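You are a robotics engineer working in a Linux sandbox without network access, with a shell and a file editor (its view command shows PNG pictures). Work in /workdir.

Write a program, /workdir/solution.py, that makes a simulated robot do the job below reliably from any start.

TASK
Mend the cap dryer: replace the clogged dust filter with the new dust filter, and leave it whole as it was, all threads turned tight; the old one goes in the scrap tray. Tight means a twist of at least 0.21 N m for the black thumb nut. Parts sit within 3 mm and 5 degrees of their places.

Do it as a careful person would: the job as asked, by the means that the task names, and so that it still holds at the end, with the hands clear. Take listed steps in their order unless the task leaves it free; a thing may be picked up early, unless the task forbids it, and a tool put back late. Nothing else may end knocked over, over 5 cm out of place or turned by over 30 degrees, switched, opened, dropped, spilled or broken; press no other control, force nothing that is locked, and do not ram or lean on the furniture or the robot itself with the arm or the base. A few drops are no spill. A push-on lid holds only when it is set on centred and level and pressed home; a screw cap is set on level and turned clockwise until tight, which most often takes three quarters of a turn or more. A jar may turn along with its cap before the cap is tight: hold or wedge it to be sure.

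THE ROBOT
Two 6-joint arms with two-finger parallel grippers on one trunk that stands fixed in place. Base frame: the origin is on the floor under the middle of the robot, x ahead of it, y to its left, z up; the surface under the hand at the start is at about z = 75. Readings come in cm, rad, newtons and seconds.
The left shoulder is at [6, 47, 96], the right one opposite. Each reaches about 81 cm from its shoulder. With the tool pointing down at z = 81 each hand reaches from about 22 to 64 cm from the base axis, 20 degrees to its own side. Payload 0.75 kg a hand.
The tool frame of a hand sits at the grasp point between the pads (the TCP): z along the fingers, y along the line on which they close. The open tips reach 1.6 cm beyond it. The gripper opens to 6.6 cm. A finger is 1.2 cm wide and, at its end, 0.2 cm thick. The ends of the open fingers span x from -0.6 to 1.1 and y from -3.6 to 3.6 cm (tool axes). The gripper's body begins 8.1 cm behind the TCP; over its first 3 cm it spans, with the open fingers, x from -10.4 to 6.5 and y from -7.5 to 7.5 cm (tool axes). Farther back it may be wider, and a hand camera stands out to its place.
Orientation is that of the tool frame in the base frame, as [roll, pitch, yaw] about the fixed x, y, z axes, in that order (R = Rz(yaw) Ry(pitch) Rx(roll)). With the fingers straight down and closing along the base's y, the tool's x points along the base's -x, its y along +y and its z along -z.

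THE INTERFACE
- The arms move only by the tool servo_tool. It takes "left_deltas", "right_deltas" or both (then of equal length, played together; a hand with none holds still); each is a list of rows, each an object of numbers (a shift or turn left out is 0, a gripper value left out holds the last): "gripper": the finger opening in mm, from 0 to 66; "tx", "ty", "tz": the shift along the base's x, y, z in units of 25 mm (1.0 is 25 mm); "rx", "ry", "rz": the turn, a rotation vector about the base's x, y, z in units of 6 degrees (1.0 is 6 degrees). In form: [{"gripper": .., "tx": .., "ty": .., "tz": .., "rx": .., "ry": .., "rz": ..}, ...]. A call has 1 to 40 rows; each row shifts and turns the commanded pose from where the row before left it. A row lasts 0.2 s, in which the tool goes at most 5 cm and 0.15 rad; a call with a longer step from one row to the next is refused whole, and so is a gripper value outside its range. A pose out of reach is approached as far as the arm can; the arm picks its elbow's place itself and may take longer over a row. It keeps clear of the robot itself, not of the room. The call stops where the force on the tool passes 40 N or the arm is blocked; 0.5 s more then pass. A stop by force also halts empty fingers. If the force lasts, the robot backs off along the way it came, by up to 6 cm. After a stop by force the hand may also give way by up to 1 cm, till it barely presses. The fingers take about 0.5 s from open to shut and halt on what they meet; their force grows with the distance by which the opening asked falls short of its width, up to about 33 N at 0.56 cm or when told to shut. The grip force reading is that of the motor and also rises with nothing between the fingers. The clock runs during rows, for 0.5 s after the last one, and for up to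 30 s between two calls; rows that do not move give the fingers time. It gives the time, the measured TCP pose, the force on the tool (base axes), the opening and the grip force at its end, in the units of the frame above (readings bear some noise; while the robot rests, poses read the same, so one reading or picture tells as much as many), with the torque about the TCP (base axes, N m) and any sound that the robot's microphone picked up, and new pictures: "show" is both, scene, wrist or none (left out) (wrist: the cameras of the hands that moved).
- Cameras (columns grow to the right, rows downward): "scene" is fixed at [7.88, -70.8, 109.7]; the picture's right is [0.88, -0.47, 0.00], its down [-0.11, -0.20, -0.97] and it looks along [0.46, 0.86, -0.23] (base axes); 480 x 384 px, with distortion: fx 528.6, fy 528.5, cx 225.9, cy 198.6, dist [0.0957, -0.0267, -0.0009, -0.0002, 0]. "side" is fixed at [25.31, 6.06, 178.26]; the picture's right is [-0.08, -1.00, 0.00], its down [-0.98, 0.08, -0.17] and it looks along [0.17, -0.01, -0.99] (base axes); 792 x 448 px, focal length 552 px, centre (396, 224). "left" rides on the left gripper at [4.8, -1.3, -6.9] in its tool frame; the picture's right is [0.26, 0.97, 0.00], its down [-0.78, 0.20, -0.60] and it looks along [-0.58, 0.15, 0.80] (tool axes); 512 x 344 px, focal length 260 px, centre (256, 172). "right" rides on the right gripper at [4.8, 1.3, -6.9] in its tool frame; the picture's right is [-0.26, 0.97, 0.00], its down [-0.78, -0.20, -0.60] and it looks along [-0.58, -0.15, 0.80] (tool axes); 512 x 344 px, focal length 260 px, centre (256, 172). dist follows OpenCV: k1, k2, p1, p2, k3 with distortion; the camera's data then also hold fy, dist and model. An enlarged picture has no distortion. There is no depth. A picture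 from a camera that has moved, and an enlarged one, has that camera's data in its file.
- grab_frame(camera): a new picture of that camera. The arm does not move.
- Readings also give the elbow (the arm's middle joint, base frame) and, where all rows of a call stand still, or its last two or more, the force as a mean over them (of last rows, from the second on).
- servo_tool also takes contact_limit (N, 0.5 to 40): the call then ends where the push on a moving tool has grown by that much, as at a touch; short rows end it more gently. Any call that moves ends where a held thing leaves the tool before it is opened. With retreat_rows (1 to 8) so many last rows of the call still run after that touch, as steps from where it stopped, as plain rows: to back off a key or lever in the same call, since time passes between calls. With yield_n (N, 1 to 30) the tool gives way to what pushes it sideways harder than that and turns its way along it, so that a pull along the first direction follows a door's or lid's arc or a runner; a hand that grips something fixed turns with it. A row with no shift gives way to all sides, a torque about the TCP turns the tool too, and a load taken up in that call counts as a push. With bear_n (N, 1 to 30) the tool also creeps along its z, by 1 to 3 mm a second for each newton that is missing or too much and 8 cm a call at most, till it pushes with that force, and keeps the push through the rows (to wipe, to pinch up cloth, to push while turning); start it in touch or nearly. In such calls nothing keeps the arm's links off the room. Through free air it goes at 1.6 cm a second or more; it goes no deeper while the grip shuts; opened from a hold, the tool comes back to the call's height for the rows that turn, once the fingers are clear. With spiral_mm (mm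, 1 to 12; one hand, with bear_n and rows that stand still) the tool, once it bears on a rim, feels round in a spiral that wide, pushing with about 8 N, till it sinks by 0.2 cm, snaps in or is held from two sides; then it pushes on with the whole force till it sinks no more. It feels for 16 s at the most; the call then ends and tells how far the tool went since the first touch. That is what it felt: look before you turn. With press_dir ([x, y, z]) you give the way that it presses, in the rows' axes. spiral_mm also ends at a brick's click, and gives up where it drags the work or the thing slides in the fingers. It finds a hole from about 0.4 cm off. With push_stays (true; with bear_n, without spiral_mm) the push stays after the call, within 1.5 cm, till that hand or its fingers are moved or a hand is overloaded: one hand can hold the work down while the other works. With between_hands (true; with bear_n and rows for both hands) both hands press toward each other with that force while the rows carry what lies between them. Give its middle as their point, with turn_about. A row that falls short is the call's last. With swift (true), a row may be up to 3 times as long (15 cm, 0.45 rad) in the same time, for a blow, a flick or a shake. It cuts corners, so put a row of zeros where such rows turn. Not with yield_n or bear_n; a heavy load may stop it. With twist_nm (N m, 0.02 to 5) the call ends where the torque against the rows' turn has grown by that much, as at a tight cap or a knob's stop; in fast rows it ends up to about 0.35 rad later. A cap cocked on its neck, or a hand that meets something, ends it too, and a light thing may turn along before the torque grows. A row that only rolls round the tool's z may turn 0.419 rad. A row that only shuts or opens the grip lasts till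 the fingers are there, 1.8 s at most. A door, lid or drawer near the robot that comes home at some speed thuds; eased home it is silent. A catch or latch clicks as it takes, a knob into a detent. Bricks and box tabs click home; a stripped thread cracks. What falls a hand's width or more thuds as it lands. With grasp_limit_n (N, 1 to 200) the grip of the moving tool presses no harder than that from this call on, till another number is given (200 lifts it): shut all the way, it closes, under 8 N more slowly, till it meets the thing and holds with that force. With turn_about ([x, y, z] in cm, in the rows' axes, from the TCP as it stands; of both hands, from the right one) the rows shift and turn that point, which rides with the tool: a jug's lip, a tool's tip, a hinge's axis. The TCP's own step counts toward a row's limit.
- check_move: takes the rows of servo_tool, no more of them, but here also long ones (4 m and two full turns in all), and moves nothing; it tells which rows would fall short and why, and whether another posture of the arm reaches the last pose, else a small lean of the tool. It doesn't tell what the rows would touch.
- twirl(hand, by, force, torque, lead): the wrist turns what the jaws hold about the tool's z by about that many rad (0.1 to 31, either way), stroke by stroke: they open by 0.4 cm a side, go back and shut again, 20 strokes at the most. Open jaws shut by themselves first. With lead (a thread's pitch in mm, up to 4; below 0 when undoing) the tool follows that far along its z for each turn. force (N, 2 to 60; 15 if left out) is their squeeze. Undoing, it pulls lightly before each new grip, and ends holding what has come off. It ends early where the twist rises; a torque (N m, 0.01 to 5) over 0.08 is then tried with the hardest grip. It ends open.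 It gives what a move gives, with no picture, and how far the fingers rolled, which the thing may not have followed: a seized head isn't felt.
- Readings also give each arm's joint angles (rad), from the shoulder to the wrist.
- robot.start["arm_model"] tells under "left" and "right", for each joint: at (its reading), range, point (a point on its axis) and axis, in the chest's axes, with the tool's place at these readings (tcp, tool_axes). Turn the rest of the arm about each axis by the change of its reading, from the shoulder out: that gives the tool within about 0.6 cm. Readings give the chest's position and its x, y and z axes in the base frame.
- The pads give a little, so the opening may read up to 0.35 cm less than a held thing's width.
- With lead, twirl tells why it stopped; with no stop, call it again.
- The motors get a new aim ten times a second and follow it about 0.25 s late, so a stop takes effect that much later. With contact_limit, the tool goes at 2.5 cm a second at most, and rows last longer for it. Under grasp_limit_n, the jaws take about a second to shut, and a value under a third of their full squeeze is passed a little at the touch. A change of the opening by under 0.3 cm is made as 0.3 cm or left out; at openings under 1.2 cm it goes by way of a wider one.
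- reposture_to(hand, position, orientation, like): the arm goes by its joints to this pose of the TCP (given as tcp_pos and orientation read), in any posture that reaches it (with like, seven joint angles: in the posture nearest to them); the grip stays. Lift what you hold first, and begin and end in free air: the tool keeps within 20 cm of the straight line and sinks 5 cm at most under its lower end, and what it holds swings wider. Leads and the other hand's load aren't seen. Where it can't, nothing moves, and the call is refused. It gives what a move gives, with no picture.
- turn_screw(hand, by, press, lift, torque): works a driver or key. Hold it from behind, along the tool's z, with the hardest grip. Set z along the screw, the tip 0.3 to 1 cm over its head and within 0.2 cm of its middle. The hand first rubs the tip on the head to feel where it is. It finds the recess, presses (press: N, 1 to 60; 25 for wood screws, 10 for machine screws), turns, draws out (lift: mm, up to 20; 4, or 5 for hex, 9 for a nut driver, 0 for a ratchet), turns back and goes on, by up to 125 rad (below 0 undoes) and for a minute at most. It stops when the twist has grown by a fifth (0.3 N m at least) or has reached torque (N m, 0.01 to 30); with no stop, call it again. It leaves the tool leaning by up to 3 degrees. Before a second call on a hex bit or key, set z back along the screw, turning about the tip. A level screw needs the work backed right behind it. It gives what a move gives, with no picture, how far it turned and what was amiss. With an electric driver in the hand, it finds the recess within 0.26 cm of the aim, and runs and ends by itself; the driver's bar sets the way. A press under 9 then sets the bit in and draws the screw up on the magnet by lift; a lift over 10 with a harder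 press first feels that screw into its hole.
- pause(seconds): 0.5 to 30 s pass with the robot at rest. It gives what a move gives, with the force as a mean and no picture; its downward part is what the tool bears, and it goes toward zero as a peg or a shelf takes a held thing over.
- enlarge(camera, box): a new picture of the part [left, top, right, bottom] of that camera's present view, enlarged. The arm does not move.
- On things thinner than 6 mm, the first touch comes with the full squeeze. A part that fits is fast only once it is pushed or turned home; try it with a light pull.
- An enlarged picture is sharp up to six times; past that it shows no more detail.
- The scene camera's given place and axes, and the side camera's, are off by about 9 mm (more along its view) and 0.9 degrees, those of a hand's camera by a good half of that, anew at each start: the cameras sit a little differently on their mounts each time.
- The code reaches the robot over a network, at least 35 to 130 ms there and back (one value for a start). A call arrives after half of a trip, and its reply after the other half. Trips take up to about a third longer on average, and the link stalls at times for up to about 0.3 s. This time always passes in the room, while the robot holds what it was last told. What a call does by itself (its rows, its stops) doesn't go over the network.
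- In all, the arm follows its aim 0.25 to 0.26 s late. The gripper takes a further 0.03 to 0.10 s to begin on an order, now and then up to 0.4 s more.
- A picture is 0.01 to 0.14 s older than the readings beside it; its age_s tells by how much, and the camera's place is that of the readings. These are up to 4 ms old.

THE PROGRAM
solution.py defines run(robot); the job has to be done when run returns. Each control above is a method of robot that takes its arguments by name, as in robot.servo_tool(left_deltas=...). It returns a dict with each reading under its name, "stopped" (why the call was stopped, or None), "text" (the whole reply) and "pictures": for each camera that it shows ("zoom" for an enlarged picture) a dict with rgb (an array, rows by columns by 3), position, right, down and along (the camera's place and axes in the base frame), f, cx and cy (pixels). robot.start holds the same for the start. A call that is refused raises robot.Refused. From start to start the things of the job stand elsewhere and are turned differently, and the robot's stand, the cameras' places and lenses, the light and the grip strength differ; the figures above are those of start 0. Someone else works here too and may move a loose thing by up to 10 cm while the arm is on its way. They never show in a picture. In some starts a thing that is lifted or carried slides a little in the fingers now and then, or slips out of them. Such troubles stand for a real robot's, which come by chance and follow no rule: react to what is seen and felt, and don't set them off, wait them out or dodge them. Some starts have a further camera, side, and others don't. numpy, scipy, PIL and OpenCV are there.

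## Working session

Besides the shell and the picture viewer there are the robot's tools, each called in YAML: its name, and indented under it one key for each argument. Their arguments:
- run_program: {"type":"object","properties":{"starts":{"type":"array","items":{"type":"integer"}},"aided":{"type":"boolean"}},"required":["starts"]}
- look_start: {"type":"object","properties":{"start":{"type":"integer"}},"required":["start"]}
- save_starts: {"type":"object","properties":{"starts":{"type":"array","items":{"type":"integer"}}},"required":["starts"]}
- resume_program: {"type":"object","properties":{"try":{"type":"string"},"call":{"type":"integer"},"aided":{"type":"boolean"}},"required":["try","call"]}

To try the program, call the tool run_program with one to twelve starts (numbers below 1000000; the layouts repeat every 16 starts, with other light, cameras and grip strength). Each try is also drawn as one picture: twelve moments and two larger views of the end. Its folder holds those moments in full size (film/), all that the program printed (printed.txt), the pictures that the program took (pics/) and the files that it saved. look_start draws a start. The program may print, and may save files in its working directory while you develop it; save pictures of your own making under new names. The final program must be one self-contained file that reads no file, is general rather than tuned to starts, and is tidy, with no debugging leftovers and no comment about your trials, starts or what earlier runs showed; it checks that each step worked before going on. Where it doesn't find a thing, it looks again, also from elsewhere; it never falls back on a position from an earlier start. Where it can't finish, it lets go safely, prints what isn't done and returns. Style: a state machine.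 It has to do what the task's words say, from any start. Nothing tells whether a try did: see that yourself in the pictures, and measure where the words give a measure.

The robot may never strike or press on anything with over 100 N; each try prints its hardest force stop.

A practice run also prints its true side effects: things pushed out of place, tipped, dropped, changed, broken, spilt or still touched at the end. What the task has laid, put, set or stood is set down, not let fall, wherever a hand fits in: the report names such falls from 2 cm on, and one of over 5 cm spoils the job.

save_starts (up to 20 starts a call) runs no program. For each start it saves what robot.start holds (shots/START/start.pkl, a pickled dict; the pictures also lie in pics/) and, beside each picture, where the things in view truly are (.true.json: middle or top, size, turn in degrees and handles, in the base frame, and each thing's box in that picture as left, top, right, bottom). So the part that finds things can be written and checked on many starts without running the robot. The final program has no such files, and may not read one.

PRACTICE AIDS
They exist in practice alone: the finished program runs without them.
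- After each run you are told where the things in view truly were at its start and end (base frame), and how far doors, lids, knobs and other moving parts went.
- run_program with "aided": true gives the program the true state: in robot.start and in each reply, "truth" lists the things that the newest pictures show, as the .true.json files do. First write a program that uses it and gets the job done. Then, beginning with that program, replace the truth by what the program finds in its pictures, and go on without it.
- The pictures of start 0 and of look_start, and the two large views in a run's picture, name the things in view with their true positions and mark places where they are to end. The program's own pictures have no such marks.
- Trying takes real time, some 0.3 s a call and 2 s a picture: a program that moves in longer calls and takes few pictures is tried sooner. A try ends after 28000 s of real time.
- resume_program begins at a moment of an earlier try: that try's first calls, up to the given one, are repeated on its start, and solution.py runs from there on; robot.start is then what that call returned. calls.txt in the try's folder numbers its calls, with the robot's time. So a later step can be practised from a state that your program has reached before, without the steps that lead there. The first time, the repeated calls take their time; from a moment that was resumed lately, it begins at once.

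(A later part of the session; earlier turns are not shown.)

run_program:
  starts: [276,277,278,279,280,281,282,283,284,285]
  aided: false

```text
start 276: the program ran to its end; ended at 1162 s after 643 calls; force stops 0; side effects: none; picture: runs/057_start276/film.png
truly, at the start (base frame, cm): dryer base middle [34.0, 10.4, 81.5], turned -103.0 degrees; dust filter middle [29.4, 32.5, 77.0], turned 156.0 degrees; air hood middle [34.0, 10.4, 88.0], turned -103.0 degrees; dome cage middle [34.0, 10.4, 93.1], turned -103.0 degrees; black thumb nut middle [35.9, 18.4, 82.5], turned -103.0 degrees; black thumb nut middle [32.2, 2.4, 82.5], turned -103.0 degrees; dryer scrap top [46.4, -11.9, 76.2], turned -90.0 degrees; scrap tray middle [46.4, -11.9, 77.0], turned -90.0 degrees; cap dryer board middle [36.6, 12.7, 75.4], turned -90.0 degrees; box lid middle [51.3, 60.8, 85.0], turned -88.0 degrees; baseball cap middle [54.4, 60.5, 82.4], its own corners [[41.5, 68.4, 78.8], [41.5, 54.1, 77.7], [62.3, 53.0, 81.0], [62.0, 66.6, 83.2]], 71% lying open; cap brush middle [45.9, -32.8, 76.6], turned -62.0 degrees; baseball cap middle [52.2, 61.4, 79.9], its own corners [[37.3, 68.0, 76.5], [38.3, 53.0, 76.3], [59.3, 53.8, 76.5], [65.0, 70.7, 81.2]], 68% lying open; storage box middle [51.3, 60.8, 80.0], turned -88.0 degrees; baseball cap middle [51.9, 61.4, 79.6], its own corners [[38.3, 68.6, 75.6], [38.9, 53.2, 75.6], [59.7, 55.3, 76.4], [59.8, 68.9, 76.6]], 70% lying open; cap dryer leaflet middle [70.8, 7.0, 88.3], turned -91.0 degrees
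truly, at the end (base frame, cm): dryer base middle [34.0, 10.9, 81.5], turned -103.0 degrees; dust filter middle [34.0, 11.0, 82.5], turned -126.0 degrees; charcoal filter middle [34.0, 11.0, 84.8], turned -115.0 degrees; filter guard middle [34.0, 11.0, 86.6], turned -103.0 degrees; air hood middle [48.8, 14.4, 82.5], turned 105.0 degrees; dome cage middle [44.7, 35.2, 79.7], turned -151.0 degrees; black thumb nut middle [34.8, 26.5, 76.5], turned -133.0 degrees; black thumb nut middle [23.2, 20.2, 76.5], turned 3.0 degrees; clogged dust filter middle [47.1, -11.5, 77.4], turned 163.0 degrees; dryer scrap top [46.5, -11.9, 76.2], turned -90.0 degrees; box lid middle [51.3, 60.8, 85.0], turned -88.0 degrees; lint roller roll middle [47.2, -50.7, 77.6], turned to 0.0 degrees (shut 0.0, open 360.0); cap brush middle [45.9, -32.8, 76.6], turned -62.0 degrees; baseball cap middle [54.4, 60.5, 82.4], its own corners [[41.5, 68.4, 78.8], [41.5, 54.1, 77.7], [62.3, 53.0, 81.0], [62.0, 66.6, 83.2]], 71% lying open; lint roller middle [46.5, -55.8, 77.6], turned 82.0 degrees; baseball cap middle [52.2, 61.4, 79.9], its own corners [[37.3, 68.0, 76.5], [38.3, 53.0, 76.3], [59.3, 53.8, 76.5], [65.0, 70.7, 81.2]], 68% lying open
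truly, parts that move: lint roller roll turns from 0 (shut) to 360 (open) degrees: 0 at the start, 0 to 0 on the way, 0 at the end
Stopped, because a pose is out of the left arm's reach. Not done: air hood to the dryer; second thumb nut to the dryer; first thumb nut to the dryer; dome cage to the dryer.

start 277: the program ran to its end; ended at 2099 s after 1300 calls; force stops 0; side effects: none; picture: runs/057_start277/film.png
truly, at the start (base frame, cm): dryer base middle [39.2, 5.7, 81.5], turned -134.0 degrees; dust filter middle [36.9, 36.1, 77.0], turned -165.0 degrees; air hood middle [39.2, 5.7, 88.0], turned -134.0 degrees; dome cage middle [39.2, 5.7, 93.1], turned -134.0 degrees; black thumb nut middle [45.0, 11.6, 82.5], turned -134.0 degrees; black thumb nut middle [33.5, -0.1, 82.5], turned -134.0 degrees; dryer scrap top [49.7, -13.4, 76.2], turned -90.0 degrees; cap dryer board middle [39.8, 11.2, 75.4], turned -90.0 degrees; scrap tray middle [49.7, -13.4, 77.0], turned -90.0 degrees; cap brush middle [50.9, -32.8, 76.6], turned -62.0 degrees; cap dryer leaflet middle [77.3, 14.5, 88.3], turned -70.0 degrees
truly, at the end (base frame, cm): dryer base middle [38.0, 6.9, 81.5], turned -124.0 degrees; dust filter middle [38.0, 6.9, 82.5], turned -108.0 degrees; air hood middle [37.9, 6.8, 88.0], turned -124.0 degrees; dome cage middle [37.9, 6.9, 93.1], turned -124.0 degrees; black thumb nut middle [42.6, 13.7, 82.5], turned -121.0 degrees; black thumb nut middle [33.4, 0.1, 82.5], turned -125.0 degrees; clogged dust filter middle [50.6, -13.4, 77.4], turned 135.0 degrees; dryer scrap top [50.5, -13.5, 76.2], turned -90.0 degrees; lint roller roll middle [52.2, -50.7, 77.6], turned to 0.0 degrees (shut 0.0, open 360.0); cap brush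 middle [50.9, -32.8, 76.6], turned -62.0 degrees; box lid middle [56.3, 60.8, 85.0], turned -88.0 degrees; lint roller middle [51.5, -55.8, 77.6], turned 82.0 degrees; baseball cap middle [59.4, 60.4, 82.4], its own corners [[46.5, 68.4, 78.8], [46.5, 54.1, 77.7], [67.3, 53.0, 81.0], [67.0, 66.6, 83.2]], 71% lying open
truly, parts that move: lint roller roll turns from 0 (shut) to 360 (open) degrees: 0 at the start, 0 to 0 on the way, 0 at the end
The new dust filter is in, the dryer is whole with both nuts tight, and the old filter is in the tray.

start 278: the program ran to its end; ended at 2106 s after 1219 calls; force stops 0; side effects: none; picture: runs/057_start278/film.png
truly, at the start (base frame, cm): dryer base middle [49.4, 9.4, 81.5], turned -95.0 degrees; dust filter middle [42.6, 28.6, 77.0], turned 171.0 degrees; air hood middle [49.4, 9.4, 88.0], turned -95.0 degrees; dome cage middle [49.4, 9.4, 93.1], turned -95.0 degrees; black thumb nut middle [50.0, 17.5, 82.5], turned -95.0 degrees; black thumb nut middle [48.7, 1.2, 82.5], turned -95.0 degrees; dryer scrap top [50.9, -20.0, 76.2], turned -91.0 degrees; scrap tray middle [50.9, -20.0, 77.0], turned -91.0 degrees; cap dryer board middle [41.4, 4.7, 75.4], turned -91.0 degrees; box lid middle [56.3, 50.8, 85.0], turned -88.0 degrees; baseball cap middle [59.4, 50.4, 82.4], its own corners [[46.5, 58.4, 78.8], [46.5, 44.1, 77.7], [67.3, 43.0, 81.0], [67.0, 56.6, 83.2]], 71% lying open; baseball cap middle [57.2, 51.4, 79.9], its own corners [[42.3, 58.0, 76.5], [43.3, 43.0, 76.3], [64.3, 43.8, 76.5], [70.0, 60.7, 81.2]], 68% lying open; baseball cap middle [56.9, 51.4, 79.6], its own corners [[43.3, 58.6, 75.6], [43.9, 43.2, 75.6], [64.7, 45.3, 76.4], [64.8, 58.8, 76.6]], 70% lying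 open; storage box middle [56.3, 50.8, 80.0], turned -88.0 degrees; cap brush middle [50.9, -42.8, 76.6], turned -62.0 degrees
truly, at the end (base frame, cm): dryer base middle [48.0, 9.1, 81.5], turned -103.0 degrees; dust filter middle [48.0, 9.1, 82.5], turned -111.0 degrees; air hood middle [48.1, 9.1, 88.0], turned -103.0 degrees; dome cage middle [48.1, 9.1, 93.1], turned -103.0 degrees; black thumb nut middle [49.8, 17.1, 82.5], turned -98.0 degrees; black thumb nut middle [46.2, 1.1, 82.5], turned 21.0 degrees; clogged dust filter middle [52.6, -21.0, 77.4], turned 179.0 degrees; dryer scrap top [51.9, -20.2, 76.2], turned -91.0 degrees; box lid middle [56.3, 50.8, 85.0], turned -88.0 degrees; baseball cap middle [59.4, 50.4, 82.4], its own corners [[46.5, 58.4, 78.8], [46.5, 44.1, 77.7], [67.3, 43.0, 81.0], [67.0, 56.6, 83.2]], 71% lying open; cap brush middle [50.9, -42.8, 76.6], turned -62.0 degrees; baseball cap middle [57.2, 51.4, 79.9], its own corners [[42.3, 58.0, 76.5], [43.3, 43.0, 76.3], [64.3, 43.8, 76.5], [70.0, 60.7, 81.2]], 68% lying open; baseball cap middle [56.9, 51.4, 79.6], its own corners [[43.3, 58.6, 75.6], [43.9, 43.2, 75.6], [64.7, 45.3, 76.4], [64.8, 58.8, 76.6]], 70% lying open; storage box middle [56.3, 50.8, 80.0], turned -88.0 degrees
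truly, parts that move: lint roller roll turns from 0 (shut) to 360 (open) degrees: 0 at the start, 0 to 0 on the way, 0 at the end
The new dust filter is in, the dryer is whole with both nuts tight, and the old filter is in the tray.

start 279: the program ran to its end; ended at 1893 s after 1035 calls; force stops 0; side effects: none; picture: runs/057_start279/film.png
truly, at the start (base frame, cm): dryer base middle [36.8, 8.6, 81.5], turned -94.0 degrees; dust filter middle [35.6, 27.6, 77.0], turned -3.0 degrees; air hood middle [36.8, 8.6, 88.0], turned -94.0 degrees; dome cage middle [36.8, 8.6, 93.1], turned -94.0 degrees; black thumb nut middle [37.4, 16.8, 82.5], turned -94.0 degrees; black thumb nut middle [36.2, 0.4, 82.5], turned -94.0 degrees; dryer scrap top [53.6, -20.1, 76.2], turned -90.0 degrees; cap dryer board middle [43.5, 4.4, 75.4], turned -90.0 degrees; scrap tray middle [53.6, -20.1, 77.0], turned -90.0 degrees
truly, at the end (base frame, cm): dryer base middle [36.1, 9.5, 81.5], turned -97.0 degrees; dust filter middle [36.1, 9.4, 82.5], turned 79.0 degrees; air hood middle [35.9, 9.4, 88.0], turned -97.0 degrees; dome cage middle [36.0, 9.3, 93.1], turned -97.0 degrees; black thumb nut middle [37.1, 17.6, 82.5], turned -129.0 degrees; black thumb nut middle [35.1, 1.3, 82.5], turned -22.0 degrees; clogged dust filter middle [54.1, -19.8, 77.4], turned 165.0 degrees; dryer scrap top [53.6, -20.1, 76.2], turned -90.0 degrees; box lid middle [56.3, 50.8, 85.0], turned -88.0 degrees; baseball cap middle [59.4, 50.5, 82.4], its own corners [[46.5, 58.4, 78.8], [46.5, 44.1, 77.7], [67.3, 43.0, 81.0], [67.0, 56.6, 83.2]], 71% lying open; cap brush middle [50.9, -42.8, 76.6], turned -62.0 degrees; baseball cap middle [57.2, 51.4, 79.9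], its own corners [[42.3, 58.0, 76.5], [43.3, 43.0, 76.3], [64.3, 43.8, 76.5], [70.0, 60.7, 81.2]], 68% lying open; baseball cap middle [56.9, 51.4, 79.6], its own corners [[43.3, 58.6, 75.6], [43.9, 43.2, 75.6], [64.7, 45.3, 76.4], [64.8, 58.9, 76.6]], 70% lying open; storage box middle [56.3, 50.8, 80.0], turned -88.0 degrees
truly, parts that move: lint roller roll turns from 0 (shut) to 360 (open) degrees: 0 at the start, 0 to 0 on the way, 0 at the end
The new dust filter is in, the dryer is whole with both nuts tight, and the old filter is in the tray.

start 280: the program ran to its end; ended at 1941 s after 1049 calls; force stops 0; side effects: none; picture: runs/057_start280/film.png
truly, at the start (base frame, cm): dryer base middle [31.6, 0.7, 81.5], turned -90.0 degrees; dust filter middle [32.5, 28.5, 77.0], turned -135.0 degrees; air hood middle [31.6, 0.7, 88.0], turned -90.0 degrees; dome cage middle [31.6, 0.7, 93.1], turned -90.0 degrees; black thumb nut middle [31.6, 8.9, 82.5], turned -90.0 degrees; black thumb nut middle [31.5, -7.5, 82.5], turned -90.0 degrees; dryer scrap top [47.0, -16.6, 76.2], turned -91.0 degrees; scrap tray middle [47.0, -16.6, 77.0], turned -91.0 degrees; cap dryer board middle [37.3, 8.1, 75.4], turned -91.0 degrees; cap brush middle [45.9, -37.8, 76.6], turned -62.0 degrees
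truly, at the end (base frame, cm): dryer base middle [31.8, 0.2, 81.5], turned -92.0 degrees; dust filter middle [31.7, 0.2, 82.5], turned -46.0 degrees; air hood middle [31.8, 0.2, 88.0], turned -93.0 degrees; dome cage middle [31.9, 0.2, 93.1], turned -93.0 degrees; black thumb nut middle [32.1, 8.4, 82.5], turned -159.0 degrees; black thumb nut middle [31.5, -8.0, 82.5], turned 153.0 degrees; clogged dust filter middle [46.8, -16.6, 77.4], turned -107.0 degrees; dryer scrap top [47.1, -16.8, 76.2], turned -91.0 degrees; box lid middle [51.3, 55.8, 85.0], turned -88.0 degrees; cap brush middle [45.9, -37.8, 76.6], turned -62.0 degrees; baseball cap middle [54.4, 55.5, 82.4], its own corners [[41.5, 63.4, 78.8], [41.5, 49.1, 77.7], [62.3, 48.0, 81.0], [62.0, 61.6, 83.2]], 71% lying open; baseball cap middle [52.2, 56.4, 79.9], its own corners [[37.3, 63.0, 76.5], [38.3, 48.0, 76.3], [59.3, 48.8, 76.5], [65.0, 65.7, 81.2]], 68% lying open; lint roller roll middle [47.2, -55.7, 77.6], turned to 0.0 degrees (shut 0.0, open 360.0); baseball cap middle [51.9, 56.4, 79.6], its own corners [[38.3, 63.6, 75.6], [38.9, 48.2, 75.6], [59.7, 50.3, 76.4], [59.8, 63.9, 76.6]], 70% lying open; storage box middle [51.3, 55.8, 80.0], turned -88.0 degrees; lint roller middle [46.5, -60.8, 77.6], turned 82.0 degrees
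truly, parts that move: lint roller roll turns from 0 (shut) to 360 (open) degrees: 0 at the start, 0 to 0 on the way, 0 at the end
The new dust filter is in, the dryer is whole with both nuts tight, and the old filter is in the tray.

start 281: the program ran to its end; ended at 2243 s after 1450 calls; force stops 0; side effects: none; picture: runs/057_start281/film.png
truly, at the start (base frame, cm): dryer base middle [39.5, 6.2, 81.5], turned -127.0 degrees; dust filter middle [32.3, 31.1, 77.0], turned -166.0 degrees; air hood middle [39.5, 6.2, 88.0], turned -127.0 degrees; dome cage middle [39.5, 6.2, 93.1], turned -127.0 degrees; black thumb nut middle [44.4, 12.7, 82.5], turned -127.0 degrees; black thumb nut middle [34.6, -0.4, 82.5], turned -127.0 degrees; dryer scrap top [53.6, -19.2, 76.2], turned -88.0 degrees; cap dryer board middle [42.8, 5.0, 75.4], turned -88.0 degrees; scrap tray middle [53.6, -19.2, 77.0], turned -88.0 degrees
truly, at the end (base frame, cm): dryer base middle [38.9, 6.8, 81.5], turned -122.0 degrees; dust filter middle [38.8, 6.7, 82.5], turned -111.0 degrees; air hood middle [38.9, 6.7, 88.0], turned -122.0 degrees; dome cage middle [38.8, 6.7, 93.1], turned -123.0 degrees; black thumb nut middle [43.2, 13.7, 82.5], turned 149.0 degrees; black thumb nut middle [34.5, -0.2, 82.5], turned -168.0 degrees; clogged dust filter middle [53.7, -18.6, 77.4], turned -164.0 degrees; dryer scrap top [54.1, -18.8, 76.2], turned -89.0 degrees; box lid middle [56.3, 50.8, 85.0], turned -88.0 degrees; cap brush middle [50.9, -42.8, 76.6], turned -62.0 degrees; baseball cap middle [59.4, 50.5, 82.4], its own corners [[46.5, 58.4, 78.8], [46.5, 44.1, 77.7], [67.3, 43.0, 81.0], [67.0, 56.6, 83.2]], 71% lying open; baseball cap middle [57.2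, 51.4, 79.9], its own corners [[42.3, 58.0, 76.5], [43.3, 43.0, 76.3], [64.3, 43.8, 76.5], [70.0, 60.7, 81.2]], 68% lying open; storage box middle [56.3, 50.8, 80.0], turned -88.0 degrees
truly, parts that move: lint roller roll turns from 0 (shut) to 360 (open) degrees: 0 at the start, 0 to 0 on the way, 0 at the end
The new dust filter is in, the dryer is whole with both nuts tight, and the old filter is in the tray.

start 282: the program ran to its end; ended at 2170 s after 1294 calls; force stops 0; side effects: none; picture: runs/057_start282/film.png
truly, at the start (base frame, cm): dryer base middle [43.3, 1.8, 81.5], turned -44.0 degrees; dust filter middle [37.1, 26.8, 77.0], turned -113.0 degrees; air hood middle [43.3, 1.8, 88.0], turned -44.0 degrees; dome cage middle [43.3, 1.8, 93.1], turned -44.0 degrees; black thumb nut middle [37.3, 7.4, 82.5], turned -44.0 degrees; black thumb nut middle [49.2, -3.9, 82.5], turned -44.0 degrees; dryer scrap top [54.3, -18.9, 76.2], turned -91.0 degrees; cap dryer board middle [44.5, 5.7, 75.4], turned -91.0 degrees; scrap tray middle [54.3, -18.9, 77.0], turned -91.0 degrees
truly, at the end (base frame, cm): dryer base middle [43.1, 0.8, 81.5], turned -47.0 degrees; dust filter middle [43.0, 0.8, 82.5], turned 20.0 degrees; air hood middle [43.0, 0.7, 88.0], turned -47.0 degrees; dome cage middle [42.9, 0.7, 93.1], turned -47.0 degrees; black thumb nut middle [37.4, 6.7, 82.5], turned -179.0 degrees; black thumb nut middle [48.7, -5.2, 82.5], turned -100.0 degrees; clogged dust filter middle [54.1, -19.2, 77.4], turned -74.0 degrees; dryer scrap top [54.3, -18.9, 76.2], turned -91.0 degrees; box lid middle [61.3, 55.8, 85.0], turned -88.0 degrees; cap brush middle [55.9, -37.8, 76.6], turned -62.0 degrees
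truly, parts that move: lint roller roll turns from 0 (shut) to 360 (open) degrees: 0 at the start, 0 to 0 on the way, 0 at the end
The new dust filter is in, the dryer is whole with both nuts tight, and the old filter is in the tray.

start 283: the program ran to its end; ended at 2142 s after 1294 calls; force stops 0; side effects: none; picture: runs/057_start283/film.png
truly, at the start (base frame, cm): dryer base middle [52.2, 16.4, 81.5], turned -113.0 degrees; dust filter middle [37.3, 21.3, 77.0], turned -90.0 degrees; air hood middle [52.2, 16.4, 88.0], turned -113.0 degrees; dome cage middle [52.2, 16.4, 93.1], turned -113.0 degrees; black thumb nut middle [55.4, 23.9, 82.5], turned -113.0 degrees; black thumb nut middle [49.0, 8.9, 82.5], turned -113.0 degrees; dryer scrap top [54.7, -15.7, 76.2], turned -159.0 degrees; box lid middle [61.3, 50.8, 85.0], turned -88.0 degrees; baseball cap middle [64.4, 50.4, 82.4], its own corners [[51.5, 58.4, 78.8], [51.5, 44.1, 77.7], [72.3, 43.0, 81.0], [72.0, 56.6, 83.2]], 71% lying open; baseball cap middle [62.2, 51.4, 79.9], its own corners [[47.3, 58.0, 76.5], [48.3, 43.0, 76.3], [69.3, 43.8, 76.5], [75.0, 60.7, 81.2]], 68% lying open; cap dryer board middle [47.2, 1.3, 75.4], turned -90.0 degrees; storage box middle [61.3, 50.8, 80.0], turned -88.0 degrees; scrap tray middle [54.7, -15.7, 77.0], turned -159.0 degrees
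truly, at the end (base frame, cm): dryer base middle [51.8, 17.2, 81.5], turned -111.0 degrees; dust filter middle [51.7, 17.2, 82.5], turned -27.0 degrees; air hood middle [51.7, 17.1, 88.0], turned -111.0 degrees; dome cage middle [51.6, 17.1, 93.1], turned -111.0 degrees; black thumb nut middle [54.8, 24.8, 82.5], turned -106.0 degrees; black thumb nut middle [48.8, 9.5, 82.5], turned -87.0 degrees; clogged dust filter middle [55.6, -15.5, 77.4], turned -141.0 degrees; dryer scrap top [55.4, -16.1, 76.2], turned -160.0 degrees; box lid middle [61.3, 50.8, 85.0], turned -88.0 degrees; baseball cap middle [64.4, 50.4, 82.4], its own corners [[51.5, 58.4, 78.8], [51.5, 44.1, 77.7], [72.3, 43.0, 81.0], [72.0, 56.6, 83.2]], 71% lying open
The new dust filter is in, the dryer is whole with both nuts tight, and the old filter is in the tray.

start 284: the program ran to its end; ended at 1961 s after 1065 calls; force stops 0; side effects: none; picture: runs/057_start284/film.png
truly, at the start (base frame, cm): dryer base middle [36.1, 13.5, 81.5], turned -128.0 degrees; dust filter middle [33.2, 35.3, 77.0], turned -88.0 degrees; air hood middle [36.1, 13.5, 88.0], turned -128.0 degrees; dome cage middle [36.1, 13.5, 93.1], turned -128.0 degrees; black thumb nut middle [41.1, 20.0, 82.5], turned -128.0 degrees; black thumb nut middle [31.1, 7.0, 82.5], turned -128.0 degrees; dryer scrap top [46.5, -12.5, 76.2], turned -90.0 degrees; scrap tray middle [46.5, -12.5, 77.0], turned -90.0 degrees; cap dryer board middle [36.5, 12.0, 75.4], turned -90.0 degrees; cap brush middle [45.9, -32.8, 76.6], turned -62.0 degrees; cap dryer leaflet middle [71.6, 13.0, 88.3], turned -92.0 degrees
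truly, at the end (base frame, cm): dryer base middle [36.3, 13.9, 81.5], turned -127.0 degrees; dust filter middle [36.3, 14.0, 82.5], turned -36.0 degrees; air hood middle [36.4, 14.0, 88.0], turned -127.0 degrees; dome cage middle [36.4, 14.0, 93.1], turned -127.0 degrees; black thumb nut middle [41.3, 20.5, 82.5], turned -137.0 degrees; black thumb nut middle [31.4, 7.4, 82.5], turned 143.0 degrees; clogged dust filter middle [46.9, -12.3, 77.4], turned -179.0 degrees; dryer scrap top [46.9, -12.6, 76.2], turned -90.0 degrees; lint roller roll middle [47.2, -50.7, 77.6], turned to 0.0 degrees (shut 0.0, open 360.0); cap brush middle [45.9, -32.8, 76.6], turned -62.0 degrees; box lid middle [51.3, 60.8, 85.0], turned -88.0 degrees; lint roller middle [46.5, -55.8, 77.6], turned 82.0 degrees; baseball cap middle [54.4, 60.4, 82.4], its own corners [[41.5, 68.4, 78.8], [41.5, 54.1, 77.7], [62.3, 53.0, 81.0], [62.0, 66.6, 83.2]], 71% lying open; baseball cap middle [52.2, 61.4, 79.9], its own corners [[37.3, 68.0, 76.5], [38.3, 53.0, 76.3], [59.3, 53.8, 76.5], [65.0, 70.7, 81.2]], 68% lying open; storage box middle [51.3, 60.8, 80.0], turned -88.0 degrees
truly, parts that move: lint roller roll turns from 0 (shut) to 360 (open) degrees: 0 at the start, 0 to 0 on the way, 0 at the end
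The new dust filter is in, the dryer is whole with both nuts tight, and the old filter is in the tray.

start 285: the program ran to its end; ended at 1897 s after 997 calls; force stops 0; side effects: none; picture: runs/057_start285/film.png
truly, at the start (base frame, cm): dryer base middle [42.2, 27.9, 81.5], turned -61.0 degrees; dust filter middle [27.1, 30.6, 77.0], turned -89.0 degrees; air hood middle [42.2, 27.9, 88.0], turned -61.0 degrees; dome cage middle [42.2, 27.9, 93.1], turned -61.0 degrees; black thumb nut middle [38.2, 35.0, 82.5], turned -61.0 degrees; black thumb nut middle [46.2, 20.7, 82.5], turned -61.0 degrees; dryer scrap top [45.0, -6.3, 76.2], turned -20.0 degrees; cap dryer board middle [37.4, 10.7, 75.4], turned -89.0 degrees; scrap tray middle [45.0, -6.3, 77.0], turned -20.0 degrees; box lid middle [51.3, 60.8, 85.0], turned -88.0 degrees; baseball cap middle [54.4, 60.4, 82.4], its own corners [[41.5, 68.4, 78.8], [41.5, 54.1, 77.7], [62.3, 53.0, 81.0], [62.0, 66.6, 83.2]], 71% lying open; baseball cap middle [52.2, 61.4, 79.9], its own corners [[37.3, 68.0, 76.5], [38.3, 53.0, 76.3], [59.3, 53.8, 76.5], [65.0, 70.7, 81.2]], 68% lying open; baseball cap middle [51.9, 61.4, 79.6], its own corners [[38.3, 68.6, 75.6], [38.9, 53.2, 75.6], [59.7, 55.3, 76.4], [59.8, 68.9, 76.6]], 70% lying open; storage box middle [51.3, 60.8, 80.0], turned -88.0 degrees
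truly, at the end (base frame, cm): dryer base middle [41.1, 29.5, 81.5], turned -61.0 degrees; dust filter middle [41.0, 29.5, 82.5], turned 26.0 degrees; air hood middle [41.1, 29.5, 88.0], turned -61.0 degrees; dome cage middle [41.0, 29.5, 93.1], turned -61.0 degrees; black thumb nut middle [37.0, 36.7, 82.5], turned -112.0 degrees; black thumb nut middle [45.1, 22.4, 82.5], turned -45.0 degrees; clogged dust filter middle [45.1, -5.3, 77.4], turned 13.0 degrees; dryer scrap top [45.0, -5.9, 76.2], turned -20.0 degrees; box lid middle [51.3, 60.8, 85.0], turned -88.0 degrees; lint roller roll middle [47.2, -50.7, 77.6], turned to 0.0 degrees (shut 0.0, open 360.0); cap brush middle [45.9, -32.8, 76.6], turned -62.0 degrees; lint roller middle [46.5, -55.8, 77.6], turned 82.0 degrees; baseball cap middle [54.4, 60.4, 82.4], its own corners [[41.5, 68.4, 78.8], [41.5, 54.1, 77.7], [62.3, 53.0, 81.0], [62.0, 66.6, 83.2]], 71% lying open; baseball cap middle [52.2, 61.4, 79.9], its own corners [[37.3, 68.0, 76.5], [38.3, 53.0, 76.3], [59.3, 53.8, 76.5], [65.0, 70.7, 81.2]], 68% lying open; baseball cap middle [51.9, 61.4, 79.6], its own corners [[38.3, 68.6, 75.6], [38.9, 53.2, 75.6], [59.7, 55.3, 76.4], [59.8, 68.9, 76.6]], 70% lying open; storage box middle [51.3, 60.8, 80.0], turned -88.0 degrees
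truly, parts that move: lint roller roll turns from 0 (shut) to 360 (open) degrees: 0 at the start, 0 to 0 on the way, 0 at the end; spray bottle trigger turns from 0 (shut) to 20 (open) degrees: -0 at the start, -0 to -0 on the way, -0 at the end
The new dust filter is in, the dryer is whole with both nuts tight, and the old filter is in the tray.
```

View /workdir/runs/057_start276/film.png

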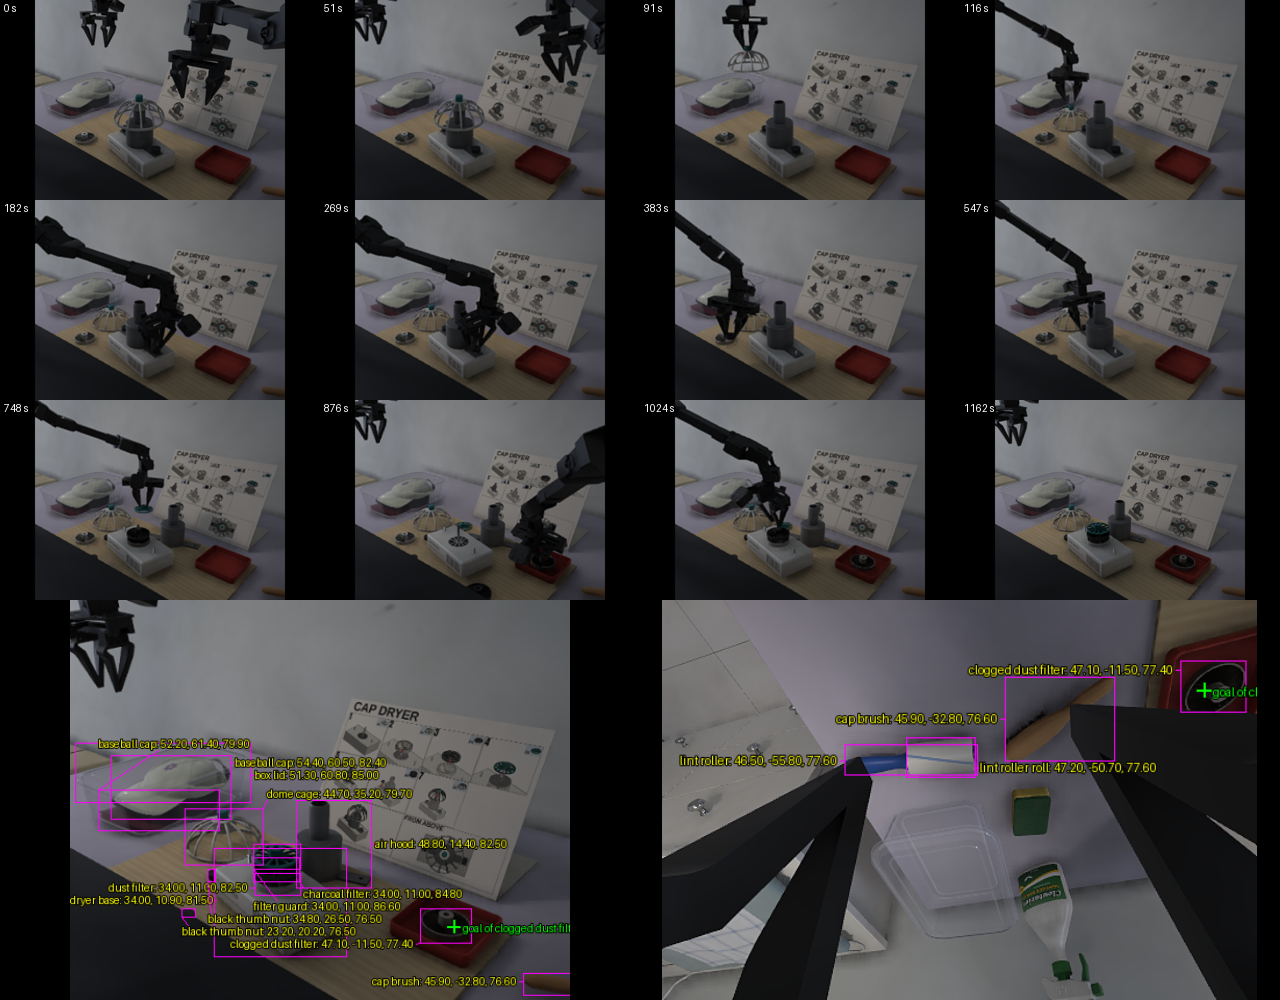

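```bash
cd /workdir; ls runs/057_start276 runs/057_start276/pics | head -30; cat runs/057_start276/printed.txt; tail -60 runs/057_start276/calls.txt | cut -c1-260
```

```text
runs/057_start276:
calls.txt
film
film.png
pics
printed.txt
solution.py

runs/057_start276/pics:
000_left.json
000_left.png
000_right.json
000_right.png
000_scene.json
000_scene.png
000_side.json
000_side.png
008_left.json
008_left.png
011_left.json
011_left.png
013_left.json
013_left.png
017_left.json
017_left.png
024_right.json
024_right.png
027_right.json
027_right.png
030_right.json
Stopped, because a pose is out of the left arm's reach. Not done: air hood to the dryer; second thumb nut to the dryer; first thumb nut to the dryer; dome cage to the dryer.
584 1075.5 s servo_tool
585 1076.5 s servo_tool
586 1077.3 s servo_tool
587 1077.4 s grab_frame
588 1080.2 s servo_tool
589 1086.9 s servo_tool
590 1087.7 s servo_tool
591 1087.8 s grab_frame
592 1089.5 s servo_tool
593 1090.3 s servo_tool
594 1090.4 s grab_frame
595 1091.6 s servo_tool
596 1093.0 s servo_tool
597 1094.1 s servo_tool
598 1094.9 s servo_tool
599 1095.0 s grab_frame
600 1096.3 s servo_tool
601 1097.8 s servo_tool
602 1098.8 s servo_tool
603 1099.8 s servo_tool
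604 1101.0 s servo_tool
605 1102.3 s servo_tool
606 1102.4 s grab_frame
607 1105.3 s servo_tool
608 1106.1 s servo_tool
609 1106.1 s grab_frame
610 1109.0 s servo_tool
611 1109.7 s servo_tool
612 1109.8 s grab_frame
613 1112.6 s servo_tool
614 1113.4 s servo_tool
615 1113.5 s grab_frame
616 1116.1 s servo_tool
617 1116.9 s servo_tool
618 1117.0 s grab_frame
619 1119.6 s servo_tool
620 1120.4 s servo_tool
621 1120.5 s grab_frame
622 1123.3 s servo_tool
623 1124.0 s servo_tool
624 1124.1 s grab_frame
625 1127.2 s servo_tool
626 1128.0 s servo_tool
627 1128.1 s grab_frame
628 1131.3 s servo_tool
629 1132.7 s servo_tool
630 1134.3 s servo_tool
631 1136.1 s servo_tool
632 1137.8 s servo_tool
633 1139.6 s servo_tool
634 1141.4 s servo_tool
635 1143.0 s servo_tool
636 1144.4 s servo_tool
637 1146.6 s servo_tool
638 1148.8 s servo_tool
639 1151.0 s servo_tool
640 1152.0 s servo_tool
641 1154.0 s servo_tool
642 1155.9 s servo_tool
643 1162.2 s servo_tool
```

```bash
cd /workdir; cat src/e_chain.py src/f_arm.py
```

```text
# ---------------------------------------------------------------- arm kinematics

MOVING = [0, 1, 3, 4, 5, 6]   # the entries of a seven-angle reading that are joints


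class Chain:
    """A turret, two links and a spherical wrist. Angles and poses may come in arrays."""

    def __init__(self, model, chest):
        at, points = np.array(model["at"], float)[MOVING], np.array(model["point"], float)[MOVING]
        self.limits = np.array(model["range"], float)[MOVING]
        self.sense = float(np.sign(model["axis"][0][2]))
        self.shoulder = points[1] + chest
        upper = points[2] - points[1]
        self.upper, self.fore, self.hand = norm(upper), norm(points[4] - points[2]), norm(model["tcp"] - points[4])
        self.crook = math.atan2((spin("z", -self.sense * at[0])[:3, :3] @ upper)[0], upper[2]) - at[1]

    def frames(self, q):
        """The poses of the turret, the elbow, the wrist and the tool."""
        turn, lift, fold, roll, pitch, twist = np.moveaxis(q, -1, 0)
        turret = shift(*self.shoulder) @ spin("z", self.sense * turn)
        elbow = turret @ spin("y", lift + self.crook) @ shift(z=self.upper) @ spin("y", fold - self.crook)
        wrist = elbow @ shift(z=self.fore) @ spin("z", self.sense * roll) @ spin("y", pitch)
        return turret, elbow, wrist, wrist @ spin("z", self.sense * twist) @ shift(z=self.hand)

    def forward(self, q):
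        return self.frames(q)[3]

    def jacobian(self, q):
        turret, elbow, wrist, tool = self.frames(q)
        axes = np.array([self.sense * UP, turret[:3, 1], turret[:3, 1],
                         self.sense * elbow[:3, 2], wrist[:3, 1], self.sense * wrist[:3, 2]])
        points = np.array([frame[:3, 3] for frame in (turret, turret, elbow, wrist, wrist, wrist)])
        return np.vstack([np.cross(axes, tool[:3, 3] - points).T, axes.T])

    def wrist_of(self, T):
        return T[..., :3, 3] - self.hand * T[..., :3, 2]

    def solve(self, T):
        """The elbow-up joint angles for T; the arm is stretched towards a pose that is too far."""
        x, y, z = np.moveaxis(self.wrist_of(T) - self.shoulder, -1, 0)
        a, b, turn = self.upper, self.fore, np.arctan2(y, x)
        fold = np.arccos(np.clip((x * x + y * y + z * z - a * a - b * b) / (2 * a * b), -1, 1))
        lift = np.arctan2(np.hypot(x, y), z) - np.arctan2(b * np.sin(fold), a + b * np.cos(fold))
        R = spin("y", -lift - fold) @ spin("z", -turn) @ T
        return np.stack([self.sense * turn, lift - self.crook, fold + self.crook,
                         self.sense * np.arctan2(R[..., 1, 2], R[..., 0, 2]), np.arccos(np.clip(R[..., 2, 2], -1, 1)),
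                         self.sense * np.arctan2(R[..., 2, 1], -R[..., 2, 0])], axis=-1)

    def strain(self, q):
        """How awkward a posture is: 0 for an easy one, infinite near a joint's end or a singularity."""
        room = np.minimum(q - self.limits[:, 0], self.limits[:, 1] - q)
        spare = np.stack([room[..., 1], room[..., 2], 2 * room[..., 4], room[..., 5] - 0.1,
                          q[..., 2] - self.crook - 0.1, q[..., 4] - 0.2, 1.5 - np.abs(q[..., 3])], axis=-1)
        return np.where((spare > 0.1).all(axis=-1), (8 * np.maximum(0.55 - spare, 0) ** 2).sum(axis=-1), np.inf)

    def path(self, start, goal, step):
        """Tool poses between two postures, at most step apart; the wrist goes straight and its joints evenly."""
        A, B = self.forward(start), self.forward(goal)
        change = np.abs(goal - start)
        turn = change[3:].max() + change[0] if change[5] > 1.2 else 1.1 * norm(twist_between(A, B)[3:])
        count = max(1, math.ceil(max(norm(B[:3, 3] - A[:3, 3]) / step, turn / 0.11)))
        share = np.arange(count + 1)[:, None] / count
        poses = self.forward(start + share * (goal - start))
        poses[:, :3, 3] += self.wrist_of(A) + share * (self.wrist_of(B) - self.wrist_of(A)) - self.wrist_of(poses)
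        return poses
# ---------------------------------------------------------------- one arm

# how far each joint's command has to lead it before it moves, backwards and forwards
FRICTION_BAND = np.array([[-0.002, -0.017, -0.004, -0.002, -0.003, -0.002], [0.002, 0.009, 0.004, 0.002, 0.003, 0.002]])
ARM_STIFFNESS = np.array([15000.0, 15000.0, 20000.0])   # of the first three joints, in N cm a rad
WIDE_OPEN = 6.6
LIGHT_GRIP, FIRM_GRIP = 8.0, 40.0


def lead_for(change, ramp):
    """The lead that moves each joint by that change; a change under ramp gets only its share."""
    return np.minimum(np.abs(change) / ramp, 1) * np.where(change < 0, *FRICTION_BAND)


def row_of(twist, opening):
    steps = np.r_[twist[:3] / 2.5, np.degrees(twist[3:]) / 6]
    row = dict(zip(("tx", "ty", "tz", "rx", "ry", "rz"), map(float, steps)))
    if opening is not None:
        row["gripper"] = float(np.clip(10 * opening, 0, 66))
    return row


def pieces(twist):
    """The twist in steps that are short enough for a row; a mere roll may be longer."""
    count = math.ceil(max(norm(twist[:3]) / 4.5, norm(twist[3:]) / (0.145 if twist[:3].any() else 0.41), 1.0))
    return [twist / count] * count


class Arm:
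    """Moves the tool to true poses: the readings are corrected by the estimated joint offsets."""

    def __init__(self, robot, name):
        self.robot, self.name, self.side = robot, name, 1 if name == "left" else -1
        self.chain = Chain(robot.start["arm_model"][name], np.array(robot.start["chest position"], float))
        self.lens, self.mount, self.calibrated = robot.start["pictures"][name], nominal_mount(self.side), False
        self.body = body_points(self.side)
        self.offsets, self.slack, self.travel = np.zeros((3, 6))
        self.q = np.array(robot.start[name + "_joint angles"], float)[MOVING]
        self.take_readings(robot.start)

    def take_readings(self, reply):
        def read(name):
            return np.array(reply[self.name + "_" + name], float)

        self.reading = pose(read("tcp_pos"), Rotation.from_euler("xyz", read("orientation")).as_matrix())
        q = read("joint angles")[MOVING]
        self.jacobian = self.chain.jacobian(q)
        q += np.clip(self.joint_step(twist_between(self.chain.forward(q), self.reading)), -0.005, 0.005)
        self.travel = self.travel + np.abs(q - self.q)
        self.q, self.opening = q, float(read("gripper_width"))
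        self.force, self.twist = read("contact_force"), -float(read("moment") @ self.reading[:3, 2])

    def joint_step(self, twist):
        return np.linalg.lstsq(self.jacobian, twist, rcond=1e-4)[0]

    def jacobian_at(self, point):
        """How a point of the tool frame moves with the joints."""
        J = self.jacobian.copy()
        J[:3] -= skew(self.reading[:3, :3] @ point) @ J[3:]
        return J

    @property
    def posture(self):
        return self.q + self.offsets

    @property
    def T(self):
        return self.chain.forward(self.posture)

    def miss(self, T):
        return twist_between(self.T, T)

    def play(self, twists, opening=None, **options):
        """Run rows, keeping track of how far each joint's command lies beyond it. Gives why they stopped."""
        openings = opening if isinstance(opening, list) else [opening] * len(twists)
        steps = [(piece, gap) for twist, gap in zip(twists, openings) for piece in pieces(twist)]
        for k in range(0, len(steps), 40):
            part, before, command = steps[k:k + 40], self.q, self.reading
            rows = [row_of(twist, gap) for twist, gap in part]
            reply = self.robot.servo_tool(**{self.name + "_deltas": rows}, **options)
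            self.take_readings(reply)
            if reply["stopped"]:
                self.slack = np.zeros(6)
                return reply["stopped"]
            for twist, _ in part:
                command = nudged(command, twist)
            moved = self.q - before
            slack = self.slack + self.joint_step(twist_between(self.reading, command))
            self.slack = np.where(np.abs(moved) > 0.03, lead_for(moved, 0.03), np.clip(slack, *FRICTION_BAND))
        return None

    def move(self, T, step=3.0, opening=None):
        """One move to the true pose T in rows of at most step, allowing for the joints' friction."""
        goal = self.chain.solve(T)
        if norm(twist_between(self.chain.forward(goal), T)[:3]) > 0.1:
            raise Trouble("a pose is out of the %s arm's reach" % self.name)
        change = goal - self.posture
        poses = self.chain.path(self.posture, goal, step)
        first = twist_between(poses[0], self.chain.forward(self.q + self.slack))
        last = twist_between(poses[-1], self.chain.forward(self.q + change + lead_for(change, 0.003)))
        poses = [nudged(P, first + (last - first) * k / (len(poses) - 1)) for k, P in enumerate(poses)]
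        return self.play([twist_between(P, Q) for P, Q in zip(poses, poses[1:])], opening)

    def go(self, T, step=3.0, opening=None):
        stopped = self.move(T, step, opening)
        if stopped:
            raise Trouble(stopped)

    def descend(self, T):
        """Go down slowly in short legs, so that the soft joints keep the push on anything in the way low."""
        for leg in [*self.chain.path(self.posture, self.chain.solve(T), 2.6)[1:-1], T]:
            self.go(leg, 0.5)
            if self.force[2] > (7.0 if self.miss(leg)[2] < -1.2 else 15.0):
                raise Trouble("something is under the %s hand" % self.name)

    def align(self, T, within, tries=6):
        for _ in range(tries):
            miss = self.miss(T)
            if norm(miss[:2]) < within and abs(miss[2]) < 0.12 and norm(miss[3:]) < 0.015:
                break
            self.go(T, 0.5)

    def steer(self, T, point, within, tries=5):
        """Bring a point of the tool frame over its place at T, by the turret and the wrist: they stick least."""
        light, weights = [0, 3, 4, 5], np.array([1.0, 1.0, 0.0, 3.0, 3.0, 8.0])
        for _ in range(tries):
            miss = twist_between(self.T @ shift(*point), T @ shift(*point))
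            if norm(miss[:2]) < within and abs(miss[5]) < 0.012:
                break
            J, change = self.jacobian_at(point), np.zeros(6)
            change[light] = np.linalg.lstsq(weights[:, None] * J[:, light], 0.85 * weights * miss, rcond=None)[0]
            self.go(self.chain.forward(self.posture + change), 0.5)

    def pull(self, T, tries):
        """Draw towards T, a little harder with each try. Gives whether the tool came along."""
        way = unit(self.miss(T)[:3])
        for _ in range(tries):
            self.go(T, 0.5)
            if self.miss(T)[:3] @ way < 0.45:
                return True
        return False

    def press_down(self, force, **options):
        """Sink until the tool bears on something."""
        for _ in range(1 if options else 12):
            height = self.T[2, 3]
            self.play([STILL] * 8, bear_n=force, press_dir=[0, 0, -1], **options)
            self.slack = np.zeros(6)
            if height - self.T[2, 3] < 0.12:
                break

    def grip(self, opening, force=FIRM_GRIP):
        return self.play([STILL], opening, grasp_limit_n=force)

    def roll(self, angle, T=None):
        return np.r_[0, 0, 0, angle * (self.reading if T is None else T)[:3, 2]]

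    def feel_slack(self):
        """Under a load the commands lead by more than friction; the motors' torques tell by how much."""
        self.slack[:3] = -self.force @ self.jacobian_at(-self.chain.hand * UP)[:3, :3] / ARM_STIFFNESS

    def strokes(self, T, count, sweep, gape, force, keep_hold=False):
        """With the joints aimed at T and no further: shut, roll by sweep, open and roll back, count times."""
        aim, k = self.chain.solve(T) - self.offsets, math.ceil(abs(sweep) / 0.4)
        out, back = ([STILL] + [self.roll(a / k, self.chain.forward(aim))] * k + [STILL] for a in (sweep, -sweep))
        self.feel_slack()
        rows = [self.jacobian @ (aim - self.q - self.slack), STILL] + (out + back) * count
        openings = [gape] * 2 + ([0.0] * len(out) + [gape] * len(back)) * count
        return self.play(rows[:-len(back)] if keep_hold else rows, openings, grasp_limit_n=force)

    def picture(self):
        self.play([STILL])
        return self.robot.grab_frame(camera=self.name)["pictures"][self.name]

    def camera_at(self, T, opening):
        return Camera(self.lens, T @ self.mount, [finger_screen(T, opening)])

    def look(self):
        view = View(self.picture(), None)
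        view.taken_at = self.q, self.opening
        self.place_view(view)
        return view

    def place_view(self, view):
        """Give the view the camera's pose by what is now known of the offsets."""
        q, opening = view.taken_at
        T = self.chain.forward(q + self.offsets)
        view.T, view.screens = T @ self.mount, [finger_screen(T, opening)]

    def calibrate(self):
        """Find how the camera sits, from the fingers at two openings."""
        shots = []
        for opening in (3.0, WIDE_OPEN):
            self.grip(opening)
            shots.append((self.picture(), self.opening))
        fit = fit_mount(shots, nominal_mount(self.side))
        self.mount, self.calibrated = fit.T, fit.holds(0.6)
```

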